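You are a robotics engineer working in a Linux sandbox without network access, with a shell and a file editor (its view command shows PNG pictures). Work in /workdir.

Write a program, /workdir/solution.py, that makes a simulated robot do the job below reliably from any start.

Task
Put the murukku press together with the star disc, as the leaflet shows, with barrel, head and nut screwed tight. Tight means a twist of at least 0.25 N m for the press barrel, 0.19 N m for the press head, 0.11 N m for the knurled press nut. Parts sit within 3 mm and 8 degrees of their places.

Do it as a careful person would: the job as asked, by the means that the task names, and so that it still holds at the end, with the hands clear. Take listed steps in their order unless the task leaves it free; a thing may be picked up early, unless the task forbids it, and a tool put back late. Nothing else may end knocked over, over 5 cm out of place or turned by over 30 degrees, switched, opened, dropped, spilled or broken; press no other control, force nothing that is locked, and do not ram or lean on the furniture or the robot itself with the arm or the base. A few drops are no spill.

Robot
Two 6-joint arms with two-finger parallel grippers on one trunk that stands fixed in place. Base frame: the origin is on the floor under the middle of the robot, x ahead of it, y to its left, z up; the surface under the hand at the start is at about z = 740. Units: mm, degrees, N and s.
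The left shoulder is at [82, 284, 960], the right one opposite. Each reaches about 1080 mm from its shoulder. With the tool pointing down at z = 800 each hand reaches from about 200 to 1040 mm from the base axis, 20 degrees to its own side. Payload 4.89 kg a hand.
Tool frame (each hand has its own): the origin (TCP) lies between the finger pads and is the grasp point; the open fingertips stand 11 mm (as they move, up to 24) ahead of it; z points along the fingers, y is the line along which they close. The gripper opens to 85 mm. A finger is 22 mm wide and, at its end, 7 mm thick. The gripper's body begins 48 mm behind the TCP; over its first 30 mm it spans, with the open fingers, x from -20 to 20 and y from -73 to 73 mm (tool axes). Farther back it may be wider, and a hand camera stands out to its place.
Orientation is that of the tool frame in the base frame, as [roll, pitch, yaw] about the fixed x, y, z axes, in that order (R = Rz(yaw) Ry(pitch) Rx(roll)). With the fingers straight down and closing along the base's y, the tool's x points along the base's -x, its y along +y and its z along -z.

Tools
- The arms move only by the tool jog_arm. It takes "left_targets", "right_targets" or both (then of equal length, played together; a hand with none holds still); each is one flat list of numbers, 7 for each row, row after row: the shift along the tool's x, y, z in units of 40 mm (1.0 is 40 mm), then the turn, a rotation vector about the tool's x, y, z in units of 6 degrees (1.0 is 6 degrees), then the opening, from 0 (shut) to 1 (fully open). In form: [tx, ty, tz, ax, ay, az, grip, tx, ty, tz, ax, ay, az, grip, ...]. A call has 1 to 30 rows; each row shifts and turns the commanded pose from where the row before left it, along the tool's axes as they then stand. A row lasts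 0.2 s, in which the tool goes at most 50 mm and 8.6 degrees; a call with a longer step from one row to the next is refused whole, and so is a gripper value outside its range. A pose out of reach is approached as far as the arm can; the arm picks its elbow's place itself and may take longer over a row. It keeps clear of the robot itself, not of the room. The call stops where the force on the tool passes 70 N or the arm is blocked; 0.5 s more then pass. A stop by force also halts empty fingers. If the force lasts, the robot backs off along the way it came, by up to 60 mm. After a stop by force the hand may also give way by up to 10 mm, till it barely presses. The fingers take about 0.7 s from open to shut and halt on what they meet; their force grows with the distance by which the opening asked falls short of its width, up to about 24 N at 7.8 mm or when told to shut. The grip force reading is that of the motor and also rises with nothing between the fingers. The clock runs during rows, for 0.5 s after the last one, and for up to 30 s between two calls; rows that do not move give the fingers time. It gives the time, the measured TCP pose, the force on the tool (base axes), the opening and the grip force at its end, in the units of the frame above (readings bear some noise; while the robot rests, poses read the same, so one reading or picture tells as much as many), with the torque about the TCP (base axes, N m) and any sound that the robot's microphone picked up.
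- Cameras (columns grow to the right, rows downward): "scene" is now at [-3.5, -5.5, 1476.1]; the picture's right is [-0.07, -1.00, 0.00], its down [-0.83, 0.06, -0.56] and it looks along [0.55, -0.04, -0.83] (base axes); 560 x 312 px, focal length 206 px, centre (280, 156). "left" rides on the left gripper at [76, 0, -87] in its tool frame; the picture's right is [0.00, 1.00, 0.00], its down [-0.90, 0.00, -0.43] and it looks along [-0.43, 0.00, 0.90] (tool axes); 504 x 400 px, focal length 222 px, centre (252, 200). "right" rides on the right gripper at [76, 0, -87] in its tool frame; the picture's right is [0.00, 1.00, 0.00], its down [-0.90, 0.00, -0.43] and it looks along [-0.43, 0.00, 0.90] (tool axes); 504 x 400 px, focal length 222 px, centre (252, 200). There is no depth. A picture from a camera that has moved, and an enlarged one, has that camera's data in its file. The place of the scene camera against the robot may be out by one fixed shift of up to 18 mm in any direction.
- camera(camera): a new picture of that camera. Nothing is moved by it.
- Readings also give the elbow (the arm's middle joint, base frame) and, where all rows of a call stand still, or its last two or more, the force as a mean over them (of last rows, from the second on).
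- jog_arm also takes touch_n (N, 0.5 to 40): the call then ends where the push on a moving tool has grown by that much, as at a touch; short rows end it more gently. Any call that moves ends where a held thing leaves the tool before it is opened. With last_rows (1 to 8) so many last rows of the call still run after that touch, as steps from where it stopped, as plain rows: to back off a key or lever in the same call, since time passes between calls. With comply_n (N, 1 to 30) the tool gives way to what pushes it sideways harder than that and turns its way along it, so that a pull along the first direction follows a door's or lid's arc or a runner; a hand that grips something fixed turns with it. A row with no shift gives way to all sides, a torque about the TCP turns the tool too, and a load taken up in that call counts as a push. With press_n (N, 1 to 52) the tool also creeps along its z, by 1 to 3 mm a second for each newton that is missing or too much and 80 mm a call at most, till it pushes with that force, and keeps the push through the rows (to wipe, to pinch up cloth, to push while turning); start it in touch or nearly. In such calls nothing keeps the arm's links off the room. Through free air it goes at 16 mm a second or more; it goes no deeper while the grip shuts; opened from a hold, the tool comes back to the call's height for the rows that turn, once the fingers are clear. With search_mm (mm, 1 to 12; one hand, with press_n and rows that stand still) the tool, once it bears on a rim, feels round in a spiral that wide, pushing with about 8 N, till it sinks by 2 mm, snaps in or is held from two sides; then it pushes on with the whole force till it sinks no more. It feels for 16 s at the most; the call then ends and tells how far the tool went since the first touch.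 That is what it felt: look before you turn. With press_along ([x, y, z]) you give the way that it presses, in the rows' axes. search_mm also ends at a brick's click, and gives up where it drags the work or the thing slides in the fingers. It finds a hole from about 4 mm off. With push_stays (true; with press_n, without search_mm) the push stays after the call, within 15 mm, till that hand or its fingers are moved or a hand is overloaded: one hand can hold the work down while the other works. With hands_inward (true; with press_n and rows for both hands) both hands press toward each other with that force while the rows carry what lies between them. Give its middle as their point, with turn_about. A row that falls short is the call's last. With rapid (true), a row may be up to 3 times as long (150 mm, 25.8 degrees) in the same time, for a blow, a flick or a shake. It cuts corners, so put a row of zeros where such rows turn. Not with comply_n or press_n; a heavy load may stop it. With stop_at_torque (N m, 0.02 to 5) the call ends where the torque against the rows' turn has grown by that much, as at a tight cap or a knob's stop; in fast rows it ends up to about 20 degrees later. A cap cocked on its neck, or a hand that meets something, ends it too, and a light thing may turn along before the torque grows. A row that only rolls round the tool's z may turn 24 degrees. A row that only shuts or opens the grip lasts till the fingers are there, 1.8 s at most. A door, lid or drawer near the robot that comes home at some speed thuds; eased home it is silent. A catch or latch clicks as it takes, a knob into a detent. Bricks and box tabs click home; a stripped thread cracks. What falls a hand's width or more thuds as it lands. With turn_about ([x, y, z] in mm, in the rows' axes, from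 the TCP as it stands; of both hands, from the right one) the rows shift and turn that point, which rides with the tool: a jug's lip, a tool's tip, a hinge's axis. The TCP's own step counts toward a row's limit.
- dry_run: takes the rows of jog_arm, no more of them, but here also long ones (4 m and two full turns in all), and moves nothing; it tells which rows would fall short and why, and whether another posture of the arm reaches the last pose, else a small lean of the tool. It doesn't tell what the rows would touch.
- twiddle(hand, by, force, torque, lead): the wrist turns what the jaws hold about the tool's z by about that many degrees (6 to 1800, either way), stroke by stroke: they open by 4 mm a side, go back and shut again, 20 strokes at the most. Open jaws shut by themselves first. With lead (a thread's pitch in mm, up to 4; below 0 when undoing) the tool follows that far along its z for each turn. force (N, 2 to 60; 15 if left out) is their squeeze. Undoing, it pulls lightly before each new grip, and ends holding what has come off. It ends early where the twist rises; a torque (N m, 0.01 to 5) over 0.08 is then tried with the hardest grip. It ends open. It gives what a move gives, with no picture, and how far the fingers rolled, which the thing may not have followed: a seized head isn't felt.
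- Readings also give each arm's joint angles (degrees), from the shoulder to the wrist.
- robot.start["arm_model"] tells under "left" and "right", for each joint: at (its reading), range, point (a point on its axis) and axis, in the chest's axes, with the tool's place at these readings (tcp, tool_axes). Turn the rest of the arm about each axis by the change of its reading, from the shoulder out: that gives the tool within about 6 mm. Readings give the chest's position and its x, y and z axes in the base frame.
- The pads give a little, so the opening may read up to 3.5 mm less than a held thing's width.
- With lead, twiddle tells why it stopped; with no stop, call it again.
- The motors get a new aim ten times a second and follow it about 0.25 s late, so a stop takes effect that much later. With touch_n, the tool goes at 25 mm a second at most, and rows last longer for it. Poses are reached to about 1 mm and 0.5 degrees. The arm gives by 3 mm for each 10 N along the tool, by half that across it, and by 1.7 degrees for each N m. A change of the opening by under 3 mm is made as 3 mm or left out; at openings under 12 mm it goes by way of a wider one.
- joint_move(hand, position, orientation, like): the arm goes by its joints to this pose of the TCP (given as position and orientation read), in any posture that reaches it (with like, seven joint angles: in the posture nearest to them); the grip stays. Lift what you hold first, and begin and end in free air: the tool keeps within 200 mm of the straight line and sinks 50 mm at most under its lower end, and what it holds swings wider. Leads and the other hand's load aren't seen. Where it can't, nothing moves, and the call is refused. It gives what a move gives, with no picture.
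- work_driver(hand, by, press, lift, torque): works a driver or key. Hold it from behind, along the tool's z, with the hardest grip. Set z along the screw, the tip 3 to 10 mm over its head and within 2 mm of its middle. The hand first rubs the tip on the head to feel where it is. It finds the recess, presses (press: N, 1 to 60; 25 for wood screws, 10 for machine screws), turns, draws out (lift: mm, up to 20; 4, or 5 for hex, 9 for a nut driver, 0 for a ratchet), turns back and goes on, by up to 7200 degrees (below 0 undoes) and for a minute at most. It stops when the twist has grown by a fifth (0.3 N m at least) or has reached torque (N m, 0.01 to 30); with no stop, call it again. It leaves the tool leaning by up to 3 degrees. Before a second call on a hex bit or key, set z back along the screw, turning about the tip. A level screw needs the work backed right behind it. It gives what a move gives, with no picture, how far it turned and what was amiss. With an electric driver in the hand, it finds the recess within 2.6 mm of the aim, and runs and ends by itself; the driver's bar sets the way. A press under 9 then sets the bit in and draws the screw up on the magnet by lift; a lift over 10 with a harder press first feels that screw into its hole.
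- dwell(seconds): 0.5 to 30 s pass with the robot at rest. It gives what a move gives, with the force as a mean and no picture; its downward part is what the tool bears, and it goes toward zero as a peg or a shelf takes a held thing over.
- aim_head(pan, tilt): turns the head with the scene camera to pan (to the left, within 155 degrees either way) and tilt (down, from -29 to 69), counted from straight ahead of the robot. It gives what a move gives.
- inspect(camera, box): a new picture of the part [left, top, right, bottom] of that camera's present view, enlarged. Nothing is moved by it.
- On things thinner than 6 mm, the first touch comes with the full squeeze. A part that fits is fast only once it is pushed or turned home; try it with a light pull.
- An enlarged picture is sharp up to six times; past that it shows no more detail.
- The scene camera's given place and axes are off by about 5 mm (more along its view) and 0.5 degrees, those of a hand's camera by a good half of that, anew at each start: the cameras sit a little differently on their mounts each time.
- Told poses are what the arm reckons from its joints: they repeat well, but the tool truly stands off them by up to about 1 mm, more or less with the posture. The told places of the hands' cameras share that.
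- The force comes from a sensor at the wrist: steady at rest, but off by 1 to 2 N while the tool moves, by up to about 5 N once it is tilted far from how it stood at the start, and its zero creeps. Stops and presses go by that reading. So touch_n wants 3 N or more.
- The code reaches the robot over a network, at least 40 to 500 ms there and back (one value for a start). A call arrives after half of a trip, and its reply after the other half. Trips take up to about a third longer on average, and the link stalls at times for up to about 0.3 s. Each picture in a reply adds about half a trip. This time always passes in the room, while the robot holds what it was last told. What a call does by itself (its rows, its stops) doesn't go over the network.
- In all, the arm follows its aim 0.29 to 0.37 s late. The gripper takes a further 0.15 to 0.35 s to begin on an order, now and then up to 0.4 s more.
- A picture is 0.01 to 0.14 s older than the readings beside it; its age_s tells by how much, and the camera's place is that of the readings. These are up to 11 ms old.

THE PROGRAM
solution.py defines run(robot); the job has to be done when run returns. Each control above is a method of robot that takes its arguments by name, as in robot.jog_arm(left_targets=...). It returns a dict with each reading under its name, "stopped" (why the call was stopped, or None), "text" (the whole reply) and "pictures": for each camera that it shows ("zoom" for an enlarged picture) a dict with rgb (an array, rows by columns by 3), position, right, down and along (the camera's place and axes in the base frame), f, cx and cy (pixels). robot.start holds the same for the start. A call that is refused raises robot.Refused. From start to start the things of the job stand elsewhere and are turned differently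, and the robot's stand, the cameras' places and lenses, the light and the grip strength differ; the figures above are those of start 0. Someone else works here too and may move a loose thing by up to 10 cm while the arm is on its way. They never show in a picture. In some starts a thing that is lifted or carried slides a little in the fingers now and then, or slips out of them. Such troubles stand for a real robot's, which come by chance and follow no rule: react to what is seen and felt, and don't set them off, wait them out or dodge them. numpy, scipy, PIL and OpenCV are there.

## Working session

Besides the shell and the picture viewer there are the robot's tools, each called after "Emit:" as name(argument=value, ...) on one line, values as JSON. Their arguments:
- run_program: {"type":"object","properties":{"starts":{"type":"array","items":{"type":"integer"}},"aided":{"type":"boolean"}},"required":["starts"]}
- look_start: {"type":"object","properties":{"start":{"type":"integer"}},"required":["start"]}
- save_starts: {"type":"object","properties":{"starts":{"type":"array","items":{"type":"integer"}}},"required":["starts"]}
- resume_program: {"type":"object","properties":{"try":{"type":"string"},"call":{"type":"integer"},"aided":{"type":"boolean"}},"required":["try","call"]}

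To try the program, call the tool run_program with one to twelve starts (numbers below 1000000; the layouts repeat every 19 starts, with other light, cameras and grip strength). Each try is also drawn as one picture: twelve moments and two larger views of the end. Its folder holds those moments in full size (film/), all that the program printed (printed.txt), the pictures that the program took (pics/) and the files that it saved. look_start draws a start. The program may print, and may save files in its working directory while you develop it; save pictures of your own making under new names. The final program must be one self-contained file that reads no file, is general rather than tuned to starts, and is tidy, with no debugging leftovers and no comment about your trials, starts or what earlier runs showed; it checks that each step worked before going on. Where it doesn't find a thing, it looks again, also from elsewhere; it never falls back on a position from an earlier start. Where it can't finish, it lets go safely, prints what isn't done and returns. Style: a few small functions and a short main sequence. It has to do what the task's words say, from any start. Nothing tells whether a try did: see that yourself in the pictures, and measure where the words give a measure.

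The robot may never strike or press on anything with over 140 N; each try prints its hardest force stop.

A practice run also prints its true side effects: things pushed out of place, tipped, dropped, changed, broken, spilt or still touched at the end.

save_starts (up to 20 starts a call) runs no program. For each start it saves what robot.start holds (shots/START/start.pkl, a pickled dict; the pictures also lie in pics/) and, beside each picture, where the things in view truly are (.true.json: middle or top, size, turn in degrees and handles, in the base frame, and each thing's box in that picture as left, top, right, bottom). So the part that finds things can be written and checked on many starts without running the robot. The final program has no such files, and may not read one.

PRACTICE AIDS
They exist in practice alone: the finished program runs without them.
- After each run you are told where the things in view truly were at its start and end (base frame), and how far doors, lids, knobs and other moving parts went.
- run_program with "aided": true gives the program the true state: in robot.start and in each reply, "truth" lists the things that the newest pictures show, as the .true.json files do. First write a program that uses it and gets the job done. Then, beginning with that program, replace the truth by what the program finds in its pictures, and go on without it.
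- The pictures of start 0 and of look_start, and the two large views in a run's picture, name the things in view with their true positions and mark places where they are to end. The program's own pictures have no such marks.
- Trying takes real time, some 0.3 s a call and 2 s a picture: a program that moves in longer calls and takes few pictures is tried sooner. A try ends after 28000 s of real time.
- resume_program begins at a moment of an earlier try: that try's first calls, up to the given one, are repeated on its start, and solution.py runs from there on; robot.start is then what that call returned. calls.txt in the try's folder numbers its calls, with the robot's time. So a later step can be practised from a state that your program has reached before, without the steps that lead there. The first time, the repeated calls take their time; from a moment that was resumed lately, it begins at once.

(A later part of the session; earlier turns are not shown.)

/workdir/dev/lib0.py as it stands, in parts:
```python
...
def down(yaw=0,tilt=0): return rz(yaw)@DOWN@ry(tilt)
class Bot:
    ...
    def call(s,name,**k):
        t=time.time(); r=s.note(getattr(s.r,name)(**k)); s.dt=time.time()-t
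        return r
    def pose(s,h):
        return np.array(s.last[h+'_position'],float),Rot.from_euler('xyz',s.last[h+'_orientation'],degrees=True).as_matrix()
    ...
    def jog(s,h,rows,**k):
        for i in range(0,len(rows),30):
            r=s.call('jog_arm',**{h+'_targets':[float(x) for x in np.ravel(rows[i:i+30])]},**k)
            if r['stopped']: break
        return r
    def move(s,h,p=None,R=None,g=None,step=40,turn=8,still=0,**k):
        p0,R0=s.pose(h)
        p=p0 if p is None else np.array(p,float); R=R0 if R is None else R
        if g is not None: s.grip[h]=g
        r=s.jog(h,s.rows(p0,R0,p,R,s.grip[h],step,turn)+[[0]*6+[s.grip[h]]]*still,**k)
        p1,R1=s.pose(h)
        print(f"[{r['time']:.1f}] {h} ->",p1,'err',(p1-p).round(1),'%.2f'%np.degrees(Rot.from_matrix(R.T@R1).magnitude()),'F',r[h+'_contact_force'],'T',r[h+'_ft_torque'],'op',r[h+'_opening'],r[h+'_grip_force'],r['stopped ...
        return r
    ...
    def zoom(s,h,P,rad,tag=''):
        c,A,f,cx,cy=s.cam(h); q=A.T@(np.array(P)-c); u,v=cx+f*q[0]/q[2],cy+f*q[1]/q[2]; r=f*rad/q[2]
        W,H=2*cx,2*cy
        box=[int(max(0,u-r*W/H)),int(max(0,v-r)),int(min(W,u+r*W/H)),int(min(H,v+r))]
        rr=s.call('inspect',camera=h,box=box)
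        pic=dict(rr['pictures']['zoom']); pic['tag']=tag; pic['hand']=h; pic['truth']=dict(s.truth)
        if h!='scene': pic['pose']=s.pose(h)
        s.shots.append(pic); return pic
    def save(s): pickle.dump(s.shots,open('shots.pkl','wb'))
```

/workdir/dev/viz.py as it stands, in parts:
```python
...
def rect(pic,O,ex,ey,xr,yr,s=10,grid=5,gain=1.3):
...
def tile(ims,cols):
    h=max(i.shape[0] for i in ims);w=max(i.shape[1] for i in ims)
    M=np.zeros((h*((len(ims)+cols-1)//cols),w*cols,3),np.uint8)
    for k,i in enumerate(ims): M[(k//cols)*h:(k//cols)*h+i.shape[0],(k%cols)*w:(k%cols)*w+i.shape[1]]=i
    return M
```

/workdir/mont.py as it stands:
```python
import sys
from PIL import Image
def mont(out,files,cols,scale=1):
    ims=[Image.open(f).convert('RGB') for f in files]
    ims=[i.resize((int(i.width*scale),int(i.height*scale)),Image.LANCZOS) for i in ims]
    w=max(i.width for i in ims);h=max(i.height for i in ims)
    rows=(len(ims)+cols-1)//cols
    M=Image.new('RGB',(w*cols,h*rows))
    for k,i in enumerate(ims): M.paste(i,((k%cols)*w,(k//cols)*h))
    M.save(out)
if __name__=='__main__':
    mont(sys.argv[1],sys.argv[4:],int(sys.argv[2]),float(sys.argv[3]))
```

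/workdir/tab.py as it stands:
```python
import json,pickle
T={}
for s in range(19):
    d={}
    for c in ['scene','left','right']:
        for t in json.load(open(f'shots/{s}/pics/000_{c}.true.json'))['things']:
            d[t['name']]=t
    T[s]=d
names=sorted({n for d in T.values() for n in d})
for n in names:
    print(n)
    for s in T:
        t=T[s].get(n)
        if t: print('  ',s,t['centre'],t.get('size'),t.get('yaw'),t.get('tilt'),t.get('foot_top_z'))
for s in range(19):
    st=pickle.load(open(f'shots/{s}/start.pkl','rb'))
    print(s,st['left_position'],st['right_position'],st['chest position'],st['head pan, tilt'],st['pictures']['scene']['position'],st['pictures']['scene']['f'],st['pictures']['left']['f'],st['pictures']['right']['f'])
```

```bash
cd /workdir; head -38 runs/005_start0/printed.txt | cut -c1-130; P=runs/005_start0/pics; python3 mont.py /tmp/a.png 3 1 $(ls $P/*.png | tail -5) runs/005_start0/film/11*
```

```text
[2.9] left -> [449.6  19.3 848.9] err [-0.4 -0.7 -1.1] 0.20 F [-0.2, 0.4, -0.1] T [-0.05, -0.02, 0.01] op 85.1 0.0 None dt 2.3
[3.9] left -> [450.   20.7 851.1] err [0.  0.7 1.1] 0.00 F [0.1, -0.1, -0.8] T [0.02, 0.02, 0.0] op 85.1 0.2 None dt 0.7
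[4.8] left -> [451.   19.7 850.1] err [ 1.  -0.3  0.1] 0.00 F [0.7, -0.2, -0.7] T [0.03, 0.11, 0.01] op 85.1 0.0 None dt 0.8
[5.8] left -> [450.   19.7 850.1] err [ 0.  -0.3  0.1] 0.00 F [0.2, -0.1, -1.0] T [0.02, 0.04, 0.0] op 85.1 0.0 None dt 0.8
[6.8] left -> [450.1  19.8 850.1] err [ 0.1 -0.2  0.1] 0.00 F [0.5, -0.4, -0.8] T [0.06, 0.07, 0.0] op 85.1 0.2 None dt 0.8
[7.7] left -> [449.   20.5 849.3] err [-1.   0.5 -0.7] 0.00 F [0.5, -0.8, -0.2] T [0.13, 0.07, 0.0] op 85.1 0.1 None dt 0.7
zero rows
[449.0, 20.4, 849.2] [-180.0, 0.0, -180.0]
[449.0, 20.4, 849.2] [-180.0, 0.0, -180.0]
[449.0, 20.4, 849.2] [-180.0, 0.0, -180.0]
rel z 5
[449.4, 20.5, 843.9] [-180.0, 0.0, -180.0]
[449.3, 20.6, 839.4] [-180.0, 0.0, -180.0]
[449.4, 20.6, 834.5] [-180.0, 0.0, -180.0]
[449.2, 20.6, 829.1] [-180.0, 0.0, -180.0]
[449.4, 20.5, 824.2] [-180.0, 0.0, -180.0]
rel z 5 slow
[449.2, 20.4, 819.3] [-180.0, 0.0, -180.0]
[449.5, 20.5, 813.9] [-180.0, 0.0, -180.0]
[449.7, 20.4, 809.5] [-180.0, 0.0, -180.0]
[449.7, 20.4, 804.5] [-180.0, 0.0, -180.0]
rel x .3
[449.7, 20.4, 804.5] [-180.0, 0.0, -180.0]
[448.4, 20.3, 804.5] [-180.0, 0.0, -180.0]
[448.5, 20.4, 804.4] [-180.0, 0.0, -180.0]
[448.4, 20.4, 804.4] [-180.0, 0.0, -180.0]
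[447.7, 20.5, 804.4] [-180.0, 0.0, -180.0]
[29.8] left -> [420.3  19.8 775.4] err [ 0.3 -0.2  0.4] 0.00 F [0.1, 0.3, 0.1] T [-0.03, 0.02, 0.01] op 85.1 0.0 None dt 1.1
[33.5] left -> [420.7  19.6 750.6] err [ 0.7 -0.4  5.6] 0.00 F [0.7, -0.7, 0.6] T [0.09, 0.08, -0.01] op 85.1 0.1 stopped in row 1
    [420.7, 19.6, 750.6] [0.4, -0.5, -0.1] 85.1
[36.4] left -> [419.2  20.  774.6] err [-0.8  0.  -0.4] 0.00 F [0.1, 0.6, -0.3] T [-0.09, 0.03, -0.01] op 59.2 0.1 None dt 1.1
[39.1] left -> [420.5  19.7 759. ] err [ 0.5 -0.3 14. ] 0.00 F [0.1, -0.7, 0.5] T [0.1, 0.03, 0.01] op 59.2 0.1 stopped in row 10 
    [420.5, 19.7, 759.0] [0.2, -0.6, 0.0] 59.2
[42.0] left -> [420.2  20.  774.8] err [ 0.2  0.  -0.2] 0.00 F [0.3, 0.0, -0.4] T [-0.01, 0.05, -0.01] op 42.5 0.2 None dt 1.2
[44.4] left -> [420.2  19.8 762.2] err [ 0.2 -0.2 17.2] 0.00 F [0.4, -0.5, 0.4] T [0.07, 0.05, -0.01] op 42.5 0.2 stopped in row 9
    [420.2, 19.8, 762.2] [0.3, -0.3, -0.3] 42.5
[47.3] left -> [419.3  21.  775.1] err [-0.7  1.   0.1] 0.00 F [0.6, -0.4, -0.9] T [0.06, 0.09, 0.0] op 21.2 0.1 None dt 1.2
[49.5] left -> [419.6  20.3 764.2] err [-0.4  0.3 19.2] 0.00 F [0.4, -0.8, -0.1] T [0.11, 0.04, 0.01] op 21.2 0.0 stopped in row 8
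```

View /tmp/a.png

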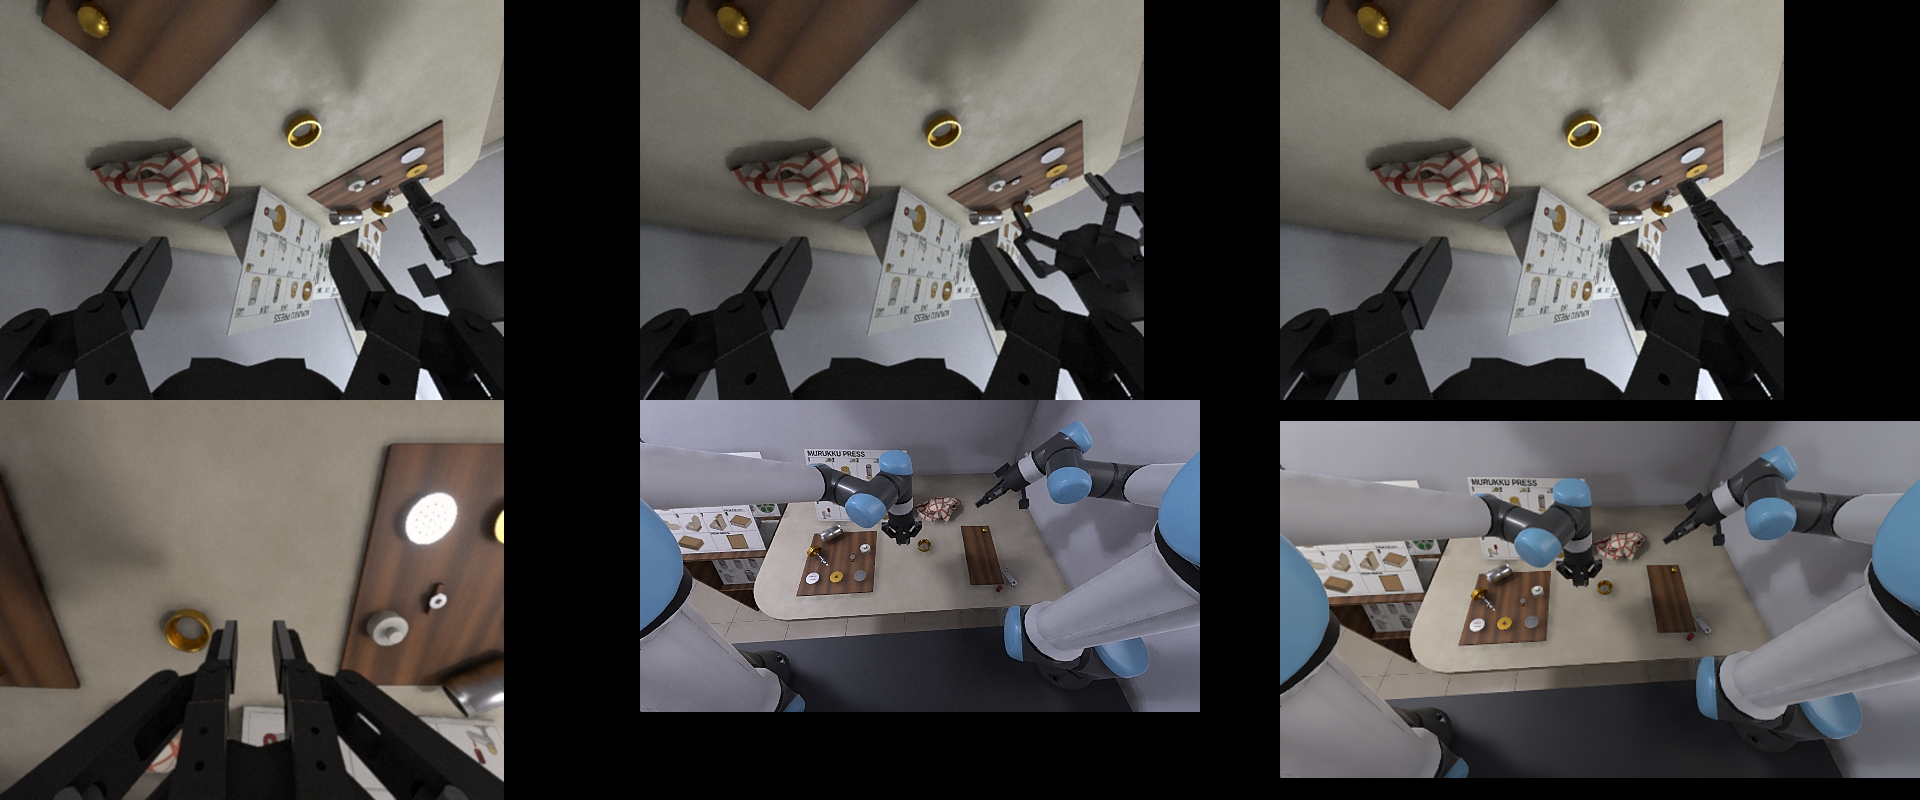

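```bash
cd /workdir; cat > /tmp/m.py <<'E'
import sys,json; sys.path.insert(0,'dev')
from viz import *
from scipy.spatial.transform import Rotation as Rot
np.set_printoptions(precision=1,suppress=True,linewidth=200)
ims=[]
for s in (0,9,14):
    st=pickle.load(open(f'shots/{s}/start.pkl','rb'))
    ims.append(rect(st['pictures']['scene'],[0,0,740],[0,-1,0],[-1,0,0],(-700,900),(-1200,-100),.4,100))
cv2.imwrite('/tmp/a.png',tile(ims,3))
st=pickle.load(open(f'shots/0/start.pkl','rb'))
E
python3 /tmp/m.py; grep -n "blocked" -A0 runs/005_start0/printed.txt | cut -c1-100
```

```text
66:[59.8] right -> [ 541.8 -263.9  984.7] err [91.8 36.1 34.7] 46.94 F [-0.4, -2.4, 1.9] T [0.14, -0
```

View /tmp/a.png

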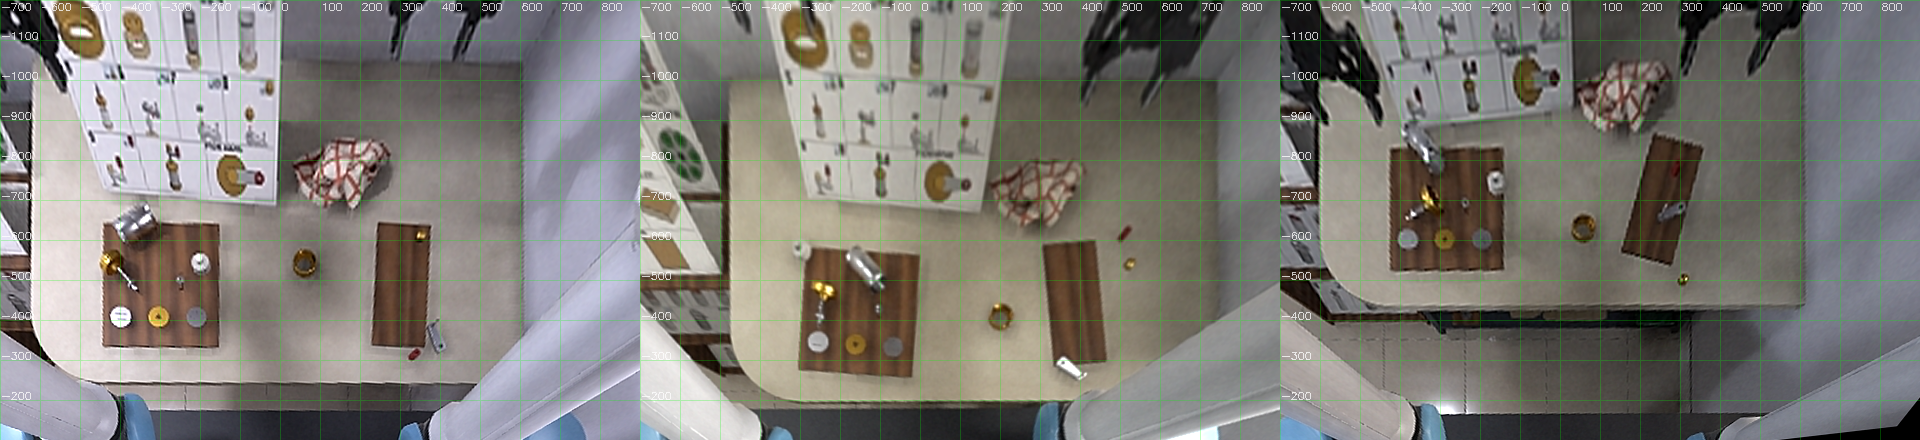

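```bash
cd /workdir; cat >> dev/lib0.py <<'E'
def chain(model,q):
    R=np.eye(3);t=np.zeros(3);pts=[];axs=[]
    for p,a,d in zip(model['point'],model['axis'],np.array(q)-model['at']):
        p=np.array(p);a=np.array(a)
        pts.append(R@p+t+[0,0,960]);axs.append(R@a)
        Rj=Rot.from_rotvec(a*np.radians(d)).as_matrix()
        t=t+R@(p-Rj@p);R=R@Rj
    return np.array(pts),np.array(axs),R@model['tcp']+t+[0,0,960],R@np.array(model['tool_axes']).T
np.set_printoptions(precision=1,suppress=True,linewidth=200)
E
cat > dev/e3.py <<'E'
def run(robot):
    b=Bot(robot)
    h='right'
    p0,R0=b.pose(h)
    rows=b.rows(p0,R0,np.array([450,-300,950]),down(90,-60),1)
    r=robot.dry_run(right_targets=[float(x) for x in np.ravel(rows)]); print({k:v for k,v in r.items()})
    for k in range(0,len(rows)-3,2):
        r=b.jog(h,rows[k:k+2])
        pts,axs,p,R=chain(robot.start['arm_model'][h],r['right_joint angles'])
        print(r['right_joint angles'],r['right_position'],p,'w1',pts[4],'w2',pts[5],r['stopped'])
        if r['stopped']: break
E
cat dev/lib0.py dev/e3.py > solution.py
```

```text
(no output)
```

Emit:
run_program(starts=[0])

```text
start 0: the program ran to its end; ended at 7 s after 5 calls; force stops 0; side effects: none; picture: runs/006_start0/film.png
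truly, at the start (base frame, mm): press ring middle [532.0, -63.0, 749.0], turned -107.0 degrees; star disc middle [395.0, 285.0, 758.0], turned 90.0 degrees; press piston middle [522.0, 185.0, 763.0], turned -77.0 degrees; press crank middle [353.0, -382.0, 759.0], turned 23.0 degrees; press washer middle [485.0, 235.0, 757.0], turned 90.0 degrees; crank grip middle [309.0, -326.0, 754.0], turned -150.0 degrees; press barrel middle [604.0, 335.0, 772.0], turned -165.0 degrees; press head middle [485.0, 361.0, 765.0], turned -136.0 degrees; knurled press nut middle [595.0, -342.0, 757.0], turned 47.0 degrees; towel middle [748.0, -164.0, 763.0], its own corners [[807.0, -182.0, 741.0], [778.0, -259.0, 741.0], [778.0, -248.0, 750.0], [782.0, -48.0, 741.0]], 23% lying open; murukku press leaflet middle [789.0, 207.0, 873.0], turned -95.0 degrees; press disc board middle [480.0, 285.0, 748.0], turned -90.0 degrees; ribbon disc middle [395.0, 375.0, 758.0], turned 90.0 degrees; press crank board middle [484.0, -299.0, 744.0], turned -93.0 degrees; sieve disc middle [395.0, 195.0, 758.0], turned 90.0 degrees
truly, at the end (base frame, mm): press ring middle [532.0, -63.0, 749.0], turned -107.0 degrees; star disc middle [395.0, 285.0, 758.0], turned 90.0 degrees; press piston middle [522.0, 185.0, 763.0], turned -77.0 degrees; press crank middle [353.0, -382.0, 759.0], turned 23.0 degrees; press washer middle [485.0, 235.0, 757.0], turned 90.0 degrees; crank grip middle [309.0, -326.0, 754.0], turned -150.0 degrees; press barrel middle [604.0, 335.0, 772.0], turned -165.0 degrees; press head middle [485.0, 361.0, 765.0], turned -136.0 degrees; knurled press nut middle [595.0, -342.0, 757.0], turned 47.0 degrees; press crank board middle [484.0, -299.0, 744.0], turned -93.0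 degrees; murukku press leaflet middle [789.0, 207.0, 873.0], turned -95.0 degrees; press disc board middle [480.0, 285.0, 748.0], turned -90.0 degrees; towel middle [748.0, -164.0, 763.0], its own corners [[807.0, -182.0, 741.0], [778.0, -259.0, 741.0], [778.0, -248.0, 750.0], [782.0, -48.0, 741.0]], 23% lying open; ribbon disc middle [395.0, 375.0, 758.0], turned 90.0 degrees; sieve disc middle [395.0, 195.0, 758.0], turned 90.0 degrees
{'stopped': None, 'text': 'every row is in reach', 'every row is in reach': '', 'pictures': {}}
[2.2, 10.3, 0.0, 100.1, 116.9, 83.2, -9.2] [623.5, -235.8, 1014.4] [ 623.3 -235.5 1014.1] w1 [ 502.8 -395.9 1241.6] w2 [ 498.  -269.1 1241.6] None
[-3.0, 4.3, 0.0, 111.1, 125.3, 73.8, -24.9] [594.5, -246.7, 1004.2] [ 594.3 -246.1 1003.9] w1 [ 445.8 -433.1 1215.7] w2 [ 452.5 -306.4 1215.8] None
[-9.2, -0.1, 0.0, 119.8, 129.0, 63.6, -42.4] [565.9, -256.7, 993.3] [ 566.1 -257.1  993.1] w1 [ 396.5 -467.3 1190.9] w2 [ 416.9 -342.  1190.9] None
[-12.9, -2.5, 0.0, 125.5, 129.6, 55.4, -57.0] [541.9, -252.2, 984.1] [ 542.2 -251.8  984.8] w1 [ 364.  -482.4 1171.2] w2 [ 392.3 -358.6 1171.2] stopped in row 2 (right hand): the arm was blocked; the commanded pose is now the measured one
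```

```bash
cd /workdir; cat > dev/e3.py <<'E'
def run(robot):
    b=Bot(robot)
    h='right'
    p0,R0=b.pose(h)
    rows=b.rows(p0,R0,np.array([450,-300,950]),down(90,-60),1)
    for pan,tilt in ((-60,30),(60,30),(0,10)):
        robot.aim_head(pan=pan,tilt=tilt); robot.camera(camera='scene')
    r=b.jog(h,rows[:7])
    for pan,tilt in ((-50,35),):
        robot.aim_head(pan=pan,tilt=tilt); robot.camera(camera='scene')
    b.move('left',[600,100,1150],down(-120,-80))
    robot.camera(camera='left')
    b.move('left',[300,-20,1150],down(-90,-65))
    robot.camera(camera='left')
E
cat dev/lib0.py dev/e3.py > solution.py
```

```text
(no output)
```

Emit:
run_program(starts=[0], aided=true)

```text
start 0: the program ran to its end; ended at 18 s after 13 calls; force stops 0; side effects: none; picture: runs/007_start0/film.png
truly, at the start (base frame, mm): press ring middle [532.0, -63.0, 749.0], turned -107.0 degrees; star disc middle [395.0, 285.0, 758.0], turned 90.0 degrees; press piston middle [522.0, 185.0, 763.0], turned -77.0 degrees; press crank middle [353.0, -382.0, 759.0], turned 23.0 degrees; press washer middle [485.0, 235.0, 757.0], turned 90.0 degrees; crank grip middle [309.0, -326.0, 754.0], turned -150.0 degrees; press barrel middle [604.0, 335.0, 772.0], turned -165.0 degrees; press head middle [485.0, 361.0, 765.0], turned -136.0 degrees; knurled press nut middle [595.0, -342.0, 757.0], turned 47.0 degrees; towel middle [748.0, -164.0, 763.0], its own corners [[807.0, -182.0, 741.0], [778.0, -259.0, 741.0], [778.0, -248.0, 750.0], [782.0, -48.0, 741.0]], 23% lying open; murukku press leaflet middle [789.0, 207.0, 873.0], turned -95.0 degrees; press disc board middle [480.0, 285.0, 748.0], turned -90.0 degrees; ribbon disc middle [395.0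, 375.0, 758.0], turned 90.0 degrees; press crank board middle [484.0, -299.0, 744.0], turned -93.0 degrees; sieve disc middle [395.0, 195.0, 758.0], turned 90.0 degrees
truly, at the end (base frame, mm): press ring middle [532.0, -63.0, 749.0], turned -107.0 degrees; star disc middle [395.0, 285.0, 758.0], turned 90.0 degrees; press piston middle [522.0, 185.0, 763.0], turned -77.0 degrees; press crank middle [353.0, -382.0, 759.0], turned 23.0 degrees; crank grip middle [309.0, -326.0, 754.0], turned -150.0 degrees; press barrel middle [604.0, 335.0, 772.0], turned -165.0 degrees; press head middle [485.0, 361.0, 765.0], turned -136.0 degrees; knurled press nut middle [595.0, -342.0, 757.0], turned 47.0 degrees; press crank board middle [484.0, -299.0, 744.0], turned -93.0 degrees; towel middle [748.0, -164.0, 763.0], its own corners [[807.0, -182.0, 741.0], [778.0, -259.0, 741.0], [778.0, -248.0, 750.0], [782.0, -48.0, 741.0]], 23% lying open
[15.1] left -> [ 600.    99.5 1150.2] err [ 0.  -0.5  0.2] 0.28 F [1.7, -1.7, -1.8] T [-0.22, 0.22, -0.39] op 85.1 0.1 None dt 2.5
[17.8] left -> [ 299.   -19.1 1148.9] err [-1.   0.9 -1.1] 0.20 F [1.4, 0.2, -1.0] T [-0.1, 0.13, -0.24] op 85.1 0.2 None dt 1.6
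```

```bash
cd /workdir; P=runs/007_start0/pics; python3 mont.py /tmp/a.png 3 1 $(ls $P/*.png | tail -6)
```

```text
(no output)
```

View /tmp/a.png

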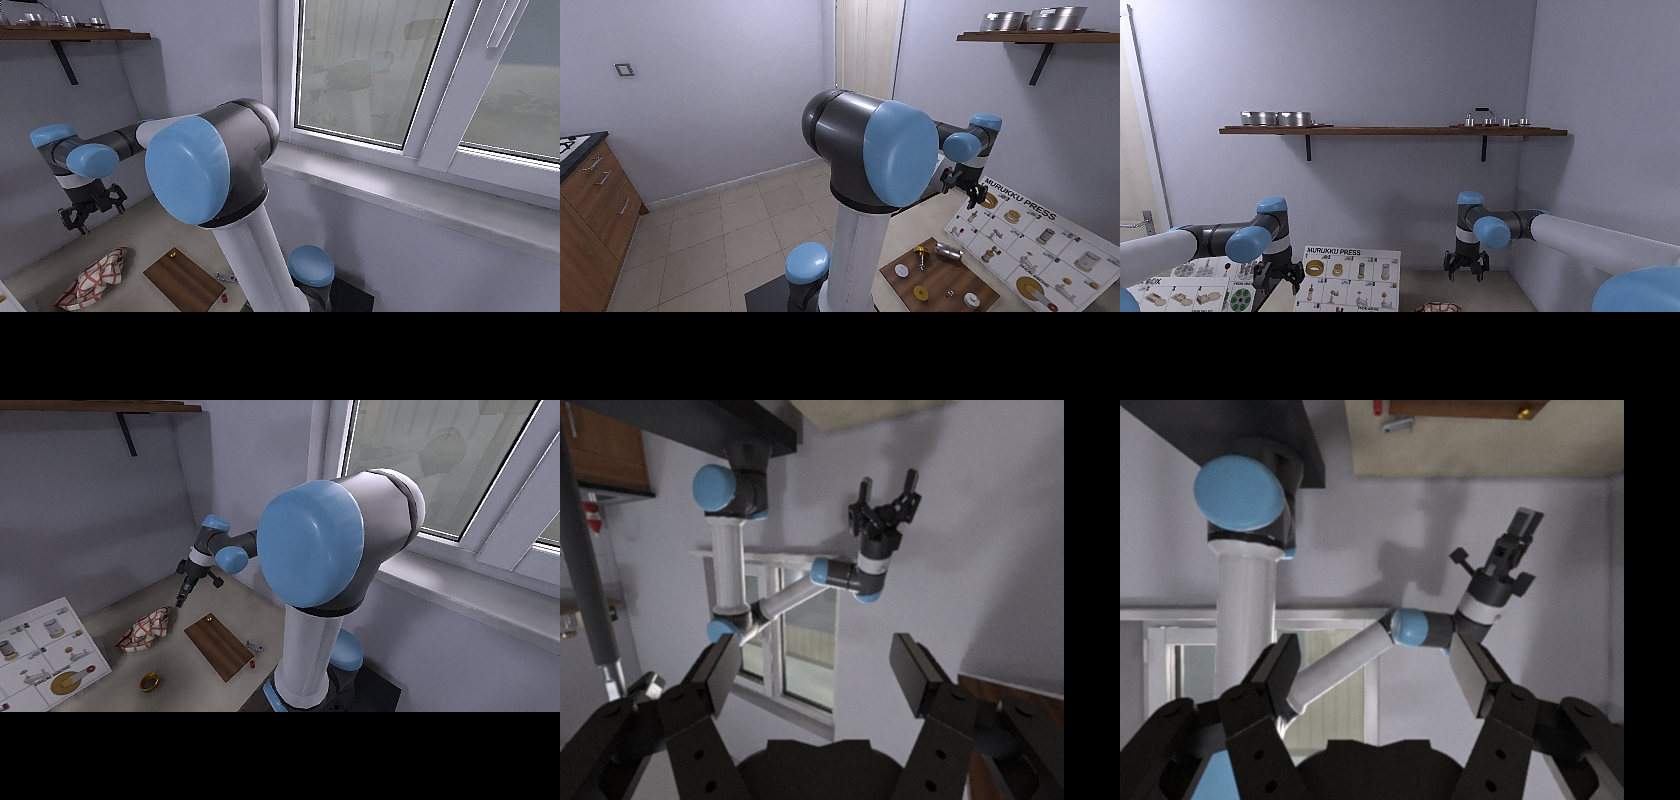

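```bash
cd /workdir
cat >> dev/lib0.py <<'E'
def tip(w): return 11+np.sqrt(57.15**2-(w/2-6)**2)-43.97
def tr(b,name,cam='scene'):
    if cam: b.call('camera',camera=cam)
    t=b.truth[name]; print('   truth',name,t['centre'],'yaw',t['yaw'],'tilt',t['tilt']); return np.array(t['centre'])
def lean(az,t,cam_up=True):
    """tool leaning t deg from vertical, pointing towards azimuth az"""
    return down(az+180,t) if cam_up else down(az,-t)
E
python3 - <<'E'
exec(open('/workdir/dev/lib0.py').read())
for t in (25,-25):
    R=down(0,t); print(t,'z',R[:,2],'x',R[:,0])
print(lean(0,45)[:,2],lean(0,45)[:,0],lean(0,45,False)[:,2],lean(0,45,False)[:,0])
E
cat > dev/e4.py <<'E'
def run(robot):
    b=Bot(robot); h='left'
    D=tr(b,'star disc',None)
    b.move(h,D+[0,0,60],down(),g=.75)
    z=755+tip(46)
    b.move(h,[D[0],D[1],z+8]); b.move(h,[D[0],D[1],z],down(),step=10)
    b.move(h,g=0,still=4)
    b.move(h,[D[0],D[1],830]); b.zoom(h,b.pose(h)[0]-[0,0,18],40)
    G=tr(b,'press ring',None)
    b.move(h,G+[0,0,80],down()); G=tr(b,'press ring',h)
    b.move(h,G+[0,0,80],down()); G=tr(b,'press ring',h); b.zoom(h,G,40)
    b.move(h,G+[0,0,45],down()); b.move(h,G+[0,0,38],down());b.zoom(h,G+[0,0,10],40)
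    b.move(h,G+[0,0,25],down(),step=2,touch_n=4)
    b.move(h,g=.68,still=4); b.zoom(h,G+[0,0,10],40)
    b.move(h,G+[0,0,80],down(0,10),g=1); b.zoom(h,G,40); tr(b,'star disc',None); tr(b,'press ring',None)
    B=tr(b,'press barrel',None); az=128
    a=np.array([np.cos(np.radians(az)),np.sin(np.radians(az)),0])
    # tool points away from the robot, along -a
    R=lean(az+180,30,False)
    P=B+a*15
    b.move(h,[500,200,900]); b.move(h,P-R[:,2]*70+[0,0,30],R); b.move(h,P-R[:,2]*70,R);  b.zoom(h,B,60)
    b.move(h,P-R[:,2]*-0+[0,0,2],R,step=15)
    b.move(h,g=0,still=4)
    b.move(h,P+[0,0,90]); b.zoom(h,B+[0,0,90],60)
    print(b.last['left_joint angles'])
    b.save()
E
cat dev/lib0.py dev/e4.py > solution.py
```

```text
25 z [-0.4  0.  -0.9] x [-0.9  0.   0.4]
-25 z [ 0.4  0.  -0.9] x [-0.9  0.  -0.4]
[ 0.7 -0.  -0.7] [ 0.7 -0.   0.7] [ 0.7  0.  -0.7] [-0.7  0.  -0.7]
```

Emit:
run_program(starts=[0], aided=true)

```text
start 0: the program ran to its end; ended at 32 s after 27 calls; force stops 0; side effects: press barrel is still touched; picture: runs/008_start0/film.png
truly, at the start (base frame, mm): press ring middle [532.0, -63.0, 749.0], turned -107.0 degrees; star disc middle [395.0, 285.0, 758.0], turned 90.0 degrees; press piston middle [522.0, 185.0, 763.0], turned -77.0 degrees; press crank middle [353.0, -382.0, 759.0], turned 23.0 degrees; press washer middle [485.0, 235.0, 757.0], turned 90.0 degrees; crank grip middle [309.0, -326.0, 754.0], turned -150.0 degrees; press barrel middle [604.0, 335.0, 772.0], turned -165.0 degrees; press head middle [485.0, 361.0, 765.0], turned -136.0 degrees; knurled press nut middle [595.0, -342.0, 757.0], turned 47.0 degrees; towel middle [748.0, -164.0, 763.0], its own corners [[807.0, -182.0, 741.0], [778.0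, -259.0, 741.0], [778.0, -248.0, 750.0], [782.0, -48.0, 741.0]], 23% lying open; murukku press leaflet middle [789.0, 207.0, 873.0], turned -95.0 degrees; press disc board middle [480.0, 285.0, 748.0], turned -90.0 degrees; ribbon disc middle [395.0, 375.0, 758.0], turned 90.0 degrees; press crank board middle [484.0, -299.0, 744.0], turned -93.0 degrees; sieve disc middle [395.0, 195.0, 758.0], turned 90.0 degrees
truly, at the end (base frame, mm): press ring middle [532.0, -63.0, 749.0], turned -107.0 degrees; star disc middle [532.0, -63.0, 745.0], turned 90.0 degrees; press piston middle [522.0, 185.0, 763.0], turned -77.0 degrees; press crank middle [353.0, -382.0, 759.0], turned 23.0 degrees; crank grip middle [309.0, -326.0, 754.0], turned -150.0 degrees; press barrel middle [589.0, 324.0, 859.0], turned -141.0 degrees; press head middle [483.0, 362.0, 765.0], turned -153.0 degrees; knurled press nut middle [595.0, -342.0, 757.0], turned 47.0 degrees; press disc board middle [480.0, 285.0, 748.0], turned -90.0 degrees; ribbon disc middle [395.0, 375.0, 758.0], turned 90.0 degrees; murukku press leaflet middle [789.0, 207.0, 873.0], turned -95.0 degrees; sieve disc middle [395.0, 195.0, 758.0], turned 90.0 degrees; towel middle [748.0, -164.0, 763.0], its own corners [[807.0, -182.0, 741.0], [778.0, -259.0, 741.0], [778.0, -248.0, 750.0], [782.0, -48.0, 741.0]], 23% lying open; press crank board middle [484.0, -299.0, 744.0], turned -93.0 degrees
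0.06, 0.02] op 64.4 0.1 None dt 1.0
[6.6] left -> [395.4 285.2 776.5] err [-0.1  0.   0.2] 0.00 F [0.2, -0.4, 0.6] T [0.07, 0.03, 0.01] op 47.2 24.1 None dt 6.8
[7.8] left -> [394.2 285.2 830.7] err [-0.8  0.2  0.7] 0.00 F [0.0, 0.7, -0.5] T [-0.1, 0.01, -0.01] op 47.2 23.2 None dt 3.7
   truth press ring [532.0, -63.0, 749.0] yaw -107.0 tilt 0
[10.9] left -> [532.7 -62.9 827.8] err [ 0.7  0.1 -1.2] 0.00 F [-1.1, -1.1, -0.5] T [0.16, -0.14, 0.01] op 47.2 23.8 None dt 6.2
   truth press ring [532.0, -63.0, 749.0] yaw -107.0 tilt 0
[12.1] left -> [532.6 -62.9 828.8] err [ 0.6  0.1 -0.2] 0.00 F [-1.2, -1.1, -0.7] T [0.16, -0.15, 0.0] op 47.2 24.0 None dt 1.8
   truth press ring [532.0, -63.0, 749.0] yaw -107.0 tilt 0
[13.5] left -> [531.8 -62.9 794.8] err [-0.2  0.1  0.8] 0.10 F [0.3, 0.1, 0.0] T [-0.01, 0.04, 0.0] op 47.2 23.6 None dt 2.2
[14.4] left -> [531.5 -62.6 786. ] err [-0.5  0.4 -1. ] 0.00 F [0.1, -0.9, -0.7] T [0.14, 0.02, 0.01] op 47.2 23.8 None dt 2.1
[16.6] left -> [532.8 -63.7 779.7] err [ 0.8 -0.7  5.7] 0.00 F [-0.5, -0.5, 0.5] T [0.06, -0.07, 0.01] op 47.2 24.4 stopped in row 6 (left hand): the force on the tool changed by as much as was asked; the commanded pose now lies on the row's line, as far along as the tool got dt 4.6
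[18.7] left -> [532.8 -63.7 779.7] err [0. 0. 0.] 0.00 F [-0.3, -0.5, 0.1] T [0.07, -0.04, 0.01] op 58.0 0.0 None dt 3.2
[20.1] left -> [531.7 -62.4 828.1] err [-0.3  0.6 -0.9] 0.30 F [0.3, -0.5, -1.4] T [0.06, 0.06, -0.02] op 85.1 0.1 None dt 1.2
   truth star disc [532.0, -63.0, 745.0] yaw 90.0 tilt 0
   truth press ring [532.0, -63.0, 749.0] yaw -107.0 tilt 0
   truth press barrel [589.0, 324.0, 772.0] yaw -145.0 tilt 90
[22.5] left -> [500.1 199.4 901.8] err [ 0.1 -0.6  1.8] 0.32 F [-0.3, -1.4, -0.8] T [0.19, -0.03, -0.02] op 85.1 0.2 None dt 2.2
[25.1] left -> [558.5 364.3 862.5] err [ 0.3  0.9 -0.1] 0.50 F [-0.2, 0.7, 0.8] T [-0.03, 0.04, -0.05] op 85.1 0.1 None dt 2.3
[26.2] left -> [558.  363.  832.8] err [-0.2 -0.4  0.2] 0.47 F [0.7, 0.4, 0.5] T [0.01, 0.13, -0.09] op 85.1 0.0 None dt 1.3
[28.1] left -> [580.  335.  774.1] err [ 0.2 -0.8  0.1] 0.22 F [-0.9, 1.3, 0.5] T [-0.11, -0.04, -0.04] op 85.1 0.1 None dt 1.6
[30.5] left -> [579.9 335.  774. ] err [-0.1  0.  -0.1] 0.00 F [-0.5, 1.4, 0.4] T [-0.24, -0.11, -0.06] op 47.5 23.4 None dt 4.8
[31.9] left -> [579.5 335.6 861.7] err [-0.3 -0.2 -0.3] 0.10 F [0.3, 0.8, -1.4] T [-0.07, 0.07, -0.09] op 47.5 23.2 None dt 3.2
[-18.9, 13.6, 0.0, 131.1, 155.5, 62.0, -68.0]
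```

```bash
cd /workdir; cat > last.sh <<'E'
#!/bin/bash
# montage of the last N zoom pictures of the newest run
R=$(ls -d runs/*_* | sort -V | tail -1); N=${1:-8}; python3 mont.py /tmp/a.png ${2:-4} ${3:-0.75} $(ls $R/pics/*zoom.png | tail -$N); echo $R
E
chmod +x last.sh; ./last.sh 8; cut -c1-150 runs/008_start0/printed.txt | head -12
```

```text
runs/008_start0
   truth star disc [395.0, 285.0, 758.0] yaw 90.0 tilt 0
[2.3] left -> [394.2 284.9 817.8] err [-0.8 -0.1 -0.2] 0.10 F [-0.1, -0.4, -0.5] T [0.05, 0.0, 0.01] op 64.4 0.0 None dt 2.1
[3.3] left -> [395.4 284.7 784.9] err [ 0.4 -0.3  0.3] 0.10 F [0.4, -0.6, -0.4] T [0.08, 0.05, 0.0] op 64.4 0.0 None dt 1.0
[4.2] left -> [395.5 285.2 776.3] err [ 0.5  0.2 -0.3] 0.00 F [0.5, -0.1, 0.8] T [0.01, 0.06, 0.02] op 64.4 0.1 None dt 1.0
[6.6] left -> [395.4 285.2 776.5] err [-0.1  0.   0.2] 0.00 F [0.2, -0.4, 0.6] T [0.07, 0.03, 0.01] op 47.2 24.1 None dt 6.8
[7.8] left -> [394.2 285.2 830.7] err [-0.8  0.2  0.7] 0.00 F [0.0, 0.7, -0.5] T [-0.1, 0.01, -0.01] op 47.2 23.2 None dt 3.7
   truth press ring [532.0, -63.0, 749.0] yaw -107.0 tilt 0
[10.9] left -> [532.7 -62.9 827.8] err [ 0.7  0.1 -1.2] 0.00 F [-1.1, -1.1, -0.5] T [0.16, -0.14, 0.01] op 47.2 23.8 None dt 6.2
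   truth press ring [532.0, -63.0, 749.0] yaw -107.0 tilt 0
[12.1] left -> [532.6 -62.9 828.8] err [ 0.6  0.1 -0.2] 0.00 F [-1.2, -1.1, -0.7] T [0.16, -0.15, 0.0] op 47.2 24.0 None dt 1.8
   truth press ring [532.0, -63.0, 749.0] yaw -107.0 tilt 0
[13.5] left -> [531.8 -62.9 794.8] err [-0.2  0.1  0.8] 0.10 F [0.3, 0.1, 0.0] T [-0.01, 0.04, 0.0] op 47.2 23.6 None dt 2.2
```

View /tmp/a.png

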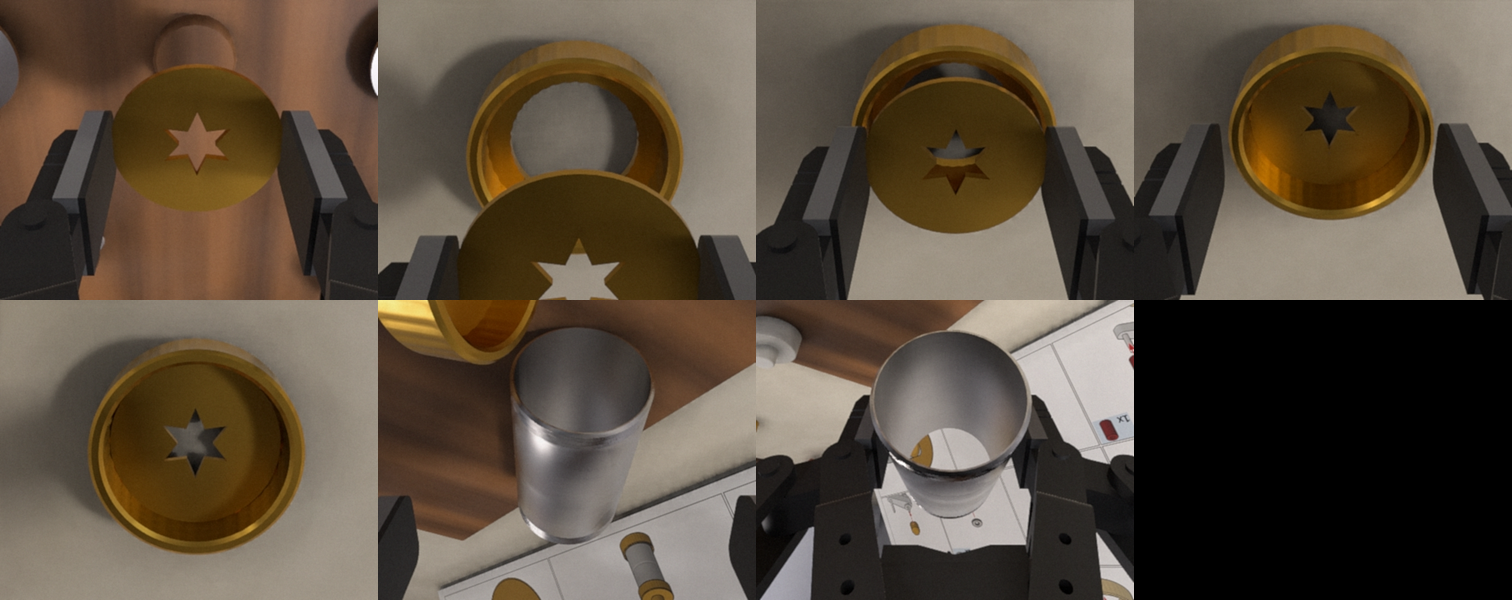

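```bash
cd /workdir; cat > dev/e5.py <<'E'
def run(robot):
    b=Bot(robot); h='left'; b.grip[h]=0
    b.move(h,[520,200,880])
    R=lean(-90,60,True)
    b.move(h,[440,20,850],R); print(b.last['left_joint angles']); tr(b,'press barrel')
    b.move(h,[440,20,812],R); b.zoom(h,[440,20,790],60)
    b.move(h,[440,20,790],R,step=3,touch_n=4); 
    b.move(h,g=1,still=4); B=tr(b,'press barrel')
    b.move(h,b.pose(h)[0]-R[:,2]*60+[0,0,30])
    b.move(h,[B[0],B[1],900],down()); B=tr(b,'press barrel',h); b.zoom(h,B+[0,0,30],55)
    b.move(h,[B[0],B[1],850],down()); b.move(h,[B[0],B[1],828],down(),step=15)
    b.move(h,g=0,still=4)
    b.move(h,[B[0],B[1],870]); G=tr(b,'press ring',h)
    b.move(h,[G[0],G[1],862],down()); b.move(h,[G[0],G[1],856],down()); G=tr(b,'press ring',h); b.zoom(h,G+[0,0,20],50)
    b.move(h,[G[0],G[1],850],down())
    b.move(h,[G[0],G[1],825],down(),step=2,touch_n=4); tr(b,'press barrel'); b.zoom(h,G+[0,0,20],50)
E
cat dev/lib0.py dev/e5.py > solution.py
```

```text
(no output)
```

Emit:
resume_program(try="008_start0", call=27, aided=true)

```text
start 0: the program ran to its end; ended at 62 s after 25 calls; force stops 0; side effects: press barrel is still touched; picture: runs/009_start0/film.png
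truly, at the start (base frame, mm): press ring middle [532.0, -63.0, 749.0], turned -107.0 degrees; star disc middle [395.0, 285.0, 758.0], turned 90.0 degrees; press piston middle [522.0, 185.0, 763.0], turned -77.0 degrees; press crank middle [353.0, -382.0, 759.0], turned 23.0 degrees; press washer middle [485.0, 235.0, 757.0], turned 90.0 degrees; crank grip middle [309.0, -326.0, 754.0], turned -150.0 degrees; press barrel middle [604.0, 335.0, 772.0], turned -165.0 degrees; press head middle [485.0, 361.0, 765.0], turned -136.0 degrees; knurled press nut middle [595.0, -342.0, 757.0], turned 47.0 degrees; towel middle [748.0, -164.0, 763.0], its own corners [[807.0, -182.0, 741.0], [778.0, -259.0, 741.0], [778.0, -248.0, 750.0], [782.0, -48.0, 741.0]], 23% lying open; murukku press leaflet middle [789.0, 207.0, 873.0], turned -95.0 degrees; press disc board middle [480.0, 285.0, 748.0], turned -90.0 degrees; ribbon disc middle [395.0, 375.0, 758.0], turned 90.0 degrees; press crank board middle [484.0, -299.0, 744.0], turned -93.0 degrees; sieve disc middle [395.0, 195.0, 758.0], turned 90.0 degrees
truly, at the end (base frame, mm): press ring middle [532.0, -64.0, 749.0], turned -107.0 degrees; star disc middle [532.0, -64.0, 745.0], turned 90.0 degrees; press piston middle [522.0, 185.0, 763.0], turned -77.0 degrees; press crank middle [353.0, -382.0, 759.0], turned 23.0 degrees; crank grip middle [309.0, -326.0, 754.0], turned -150.0 degrees; press barrel middle [532.0, -64.0, 797.0], turned 45.0 degrees; press head middle [483.0, 362.0, 765.0], turned -153.0 degrees; knurled press nut middle [595.0, -342.0, 757.0], turned 47.0 degrees; towel middle [748.0, -164.0, 763.0], its own corners [[807.0, -182.0, 741.0], [778.0, -259.0, 741.0], [778.0, -248.0, 750.0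], [782.0, -48.0, 741.0]], 23% lying open; press crank board middle [484.0, -299.0, 744.0], turned -93.0 degrees; sieve disc middle [395.0, 195.0, 758.0], turned 90.0 degrees; press disc board middle [480.0, 285.0, 748.0], turned -90.0 degrees; murukku press leaflet middle [789.0, 207.0, 873.0], turned -95.0 degrees
47.5 23.8 None dt 3.2
[38.4] left -> [440.5  20.4 849.5] err [ 0.5  0.4 -0.5] 0.31 F [1.0, -0.1, -2.6] T [-0.13, 0.13, -0.19] op 47.5 24.2 None dt 9.4
[8.2, 30.3, 0.0, 136.2, 180.8, 31.0, 106.5]
   truth press barrel [440.0, 18.0, 834.0] yaw 46.0 tilt 0
[39.6] left -> [440.2  20.  812.1] err [0.2 0.  0.1] 0.37 F [0.7, -0.4, -2.4] T [-0.09, 0.1, -0.14] op 47.5 23.2 None dt 1.9
[41.8] left -> [440.   19.8 800.2] err [ 0.  -0.2 10.2] 0.16 F [0.9, 0.1, -0.4] T [-0.12, 0.08, -0.15] op 47.5 23.4 stopped in row 7 (left hand): the force on the tool changed by as much as was asked; the commanded pose now lies on the row's line, as far along as the tool got dt 3.7
[44.1] left -> [440.   19.8 800.2] err [0. 0. 0.] 0.10 F [0.6, 0.6, -0.5] T [-0.09, 0.09, -0.13] op 85.1 0.0 None dt 2.6
   truth press barrel [440.0, 18.0, 785.0] yaw 45.0 tilt 0
[45.5] left -> [440.2  71.7 860.7] err [ 0.2 -0.1  0.5] 0.20 F [-0.1, 0.1, -1.0] T [-0.13, 0.03, -0.06] op 85.1 0.1 None dt 1.2
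[49.1] left -> [440.8  18.  899.6] err [ 0.8  0.  -0.4] 0.17 F [0.3, 0.0, -1.0] T [0.0, 0.06, 0.0] op 85.1 0.1 None dt 3.6
   truth press barrel [440.0, 18.0, 785.0] yaw 45.0 tilt 0
[50.7] left -> [439.5  17.8 849.9] err [-0.5 -0.2 -0.1] 0.42 F [0.1, -1.2, 0.3] T [0.18, 0.02, 0.01] op 85.1 0.1 None dt 1.4
[51.8] left -> [440.5  18.3 828. ] err [0.5 0.3 0. ] 0.30 F [-0.3, 0.1, 0.3] T [-0.01, -0.04, 0.01] op 85.1 0.2 None dt 1.2
[54.4] left -> [439.8  18.2 828.1] err [-0.7 -0.1  0.1] 0.10 F [-0.1, -0.1, 0.3] T [0.03, 0.0, 0.01] op 48.1 23.4 None dt 3.7
[55.6] left -> [440.7  18.2 869.7] err [ 0.7  0.2 -0.3] 0.10 F [0.0, -0.9, -1.4] T [0.12, -0.02, -0.01] op 48.1 22.7 None dt 2.3
   truth press ring [532.0, -63.0, 749.0] yaw -107.0 tilt 0
[57.3] left -> [531.4 -63.7 861.8] err [-0.6 -0.7 -0.2] 0.30 F [-0.3, 0.3, -1.6] T [-0.05, -0.04, 0.01] op 48.1 23.5 None dt 3.1
[58.3] left -> [532.6 -62.4 856.3] err [0.6 0.6 0.3] 0.42 F [-0.1, -0.7, -0.8] T [0.1, 0.0, 0.0] op 48.1 22.9 None dt 1.8
   truth press ring [532.0, -63.0, 749.0] yaw -107.0 tilt 0
[59.7] left -> [531.5 -63.6 849.6] err [-0.5 -0.6 -0.4] 0.36 F [0.1, -0.2, -0.5] T [0.03, 0.02, 0.02] op 48.1 23.5 None dt 1.7
[61.8] left -> [531.8 -63.5 840.1] err [-0.2 -0.5 15.1] 0.28 F [-0.7, -1.4, -0.2] T [0.19, -0.07, 0.02] op 48.1 23.4 stopped in row 7 (left hand): the force on the tool changed by as much as was asked; the commanded pose now lies on the row's line, as far along as the tool got dt 3.8
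   truth press barrel [532.0, -64.0, 797.0] yaw 45.0 tilt 0
```

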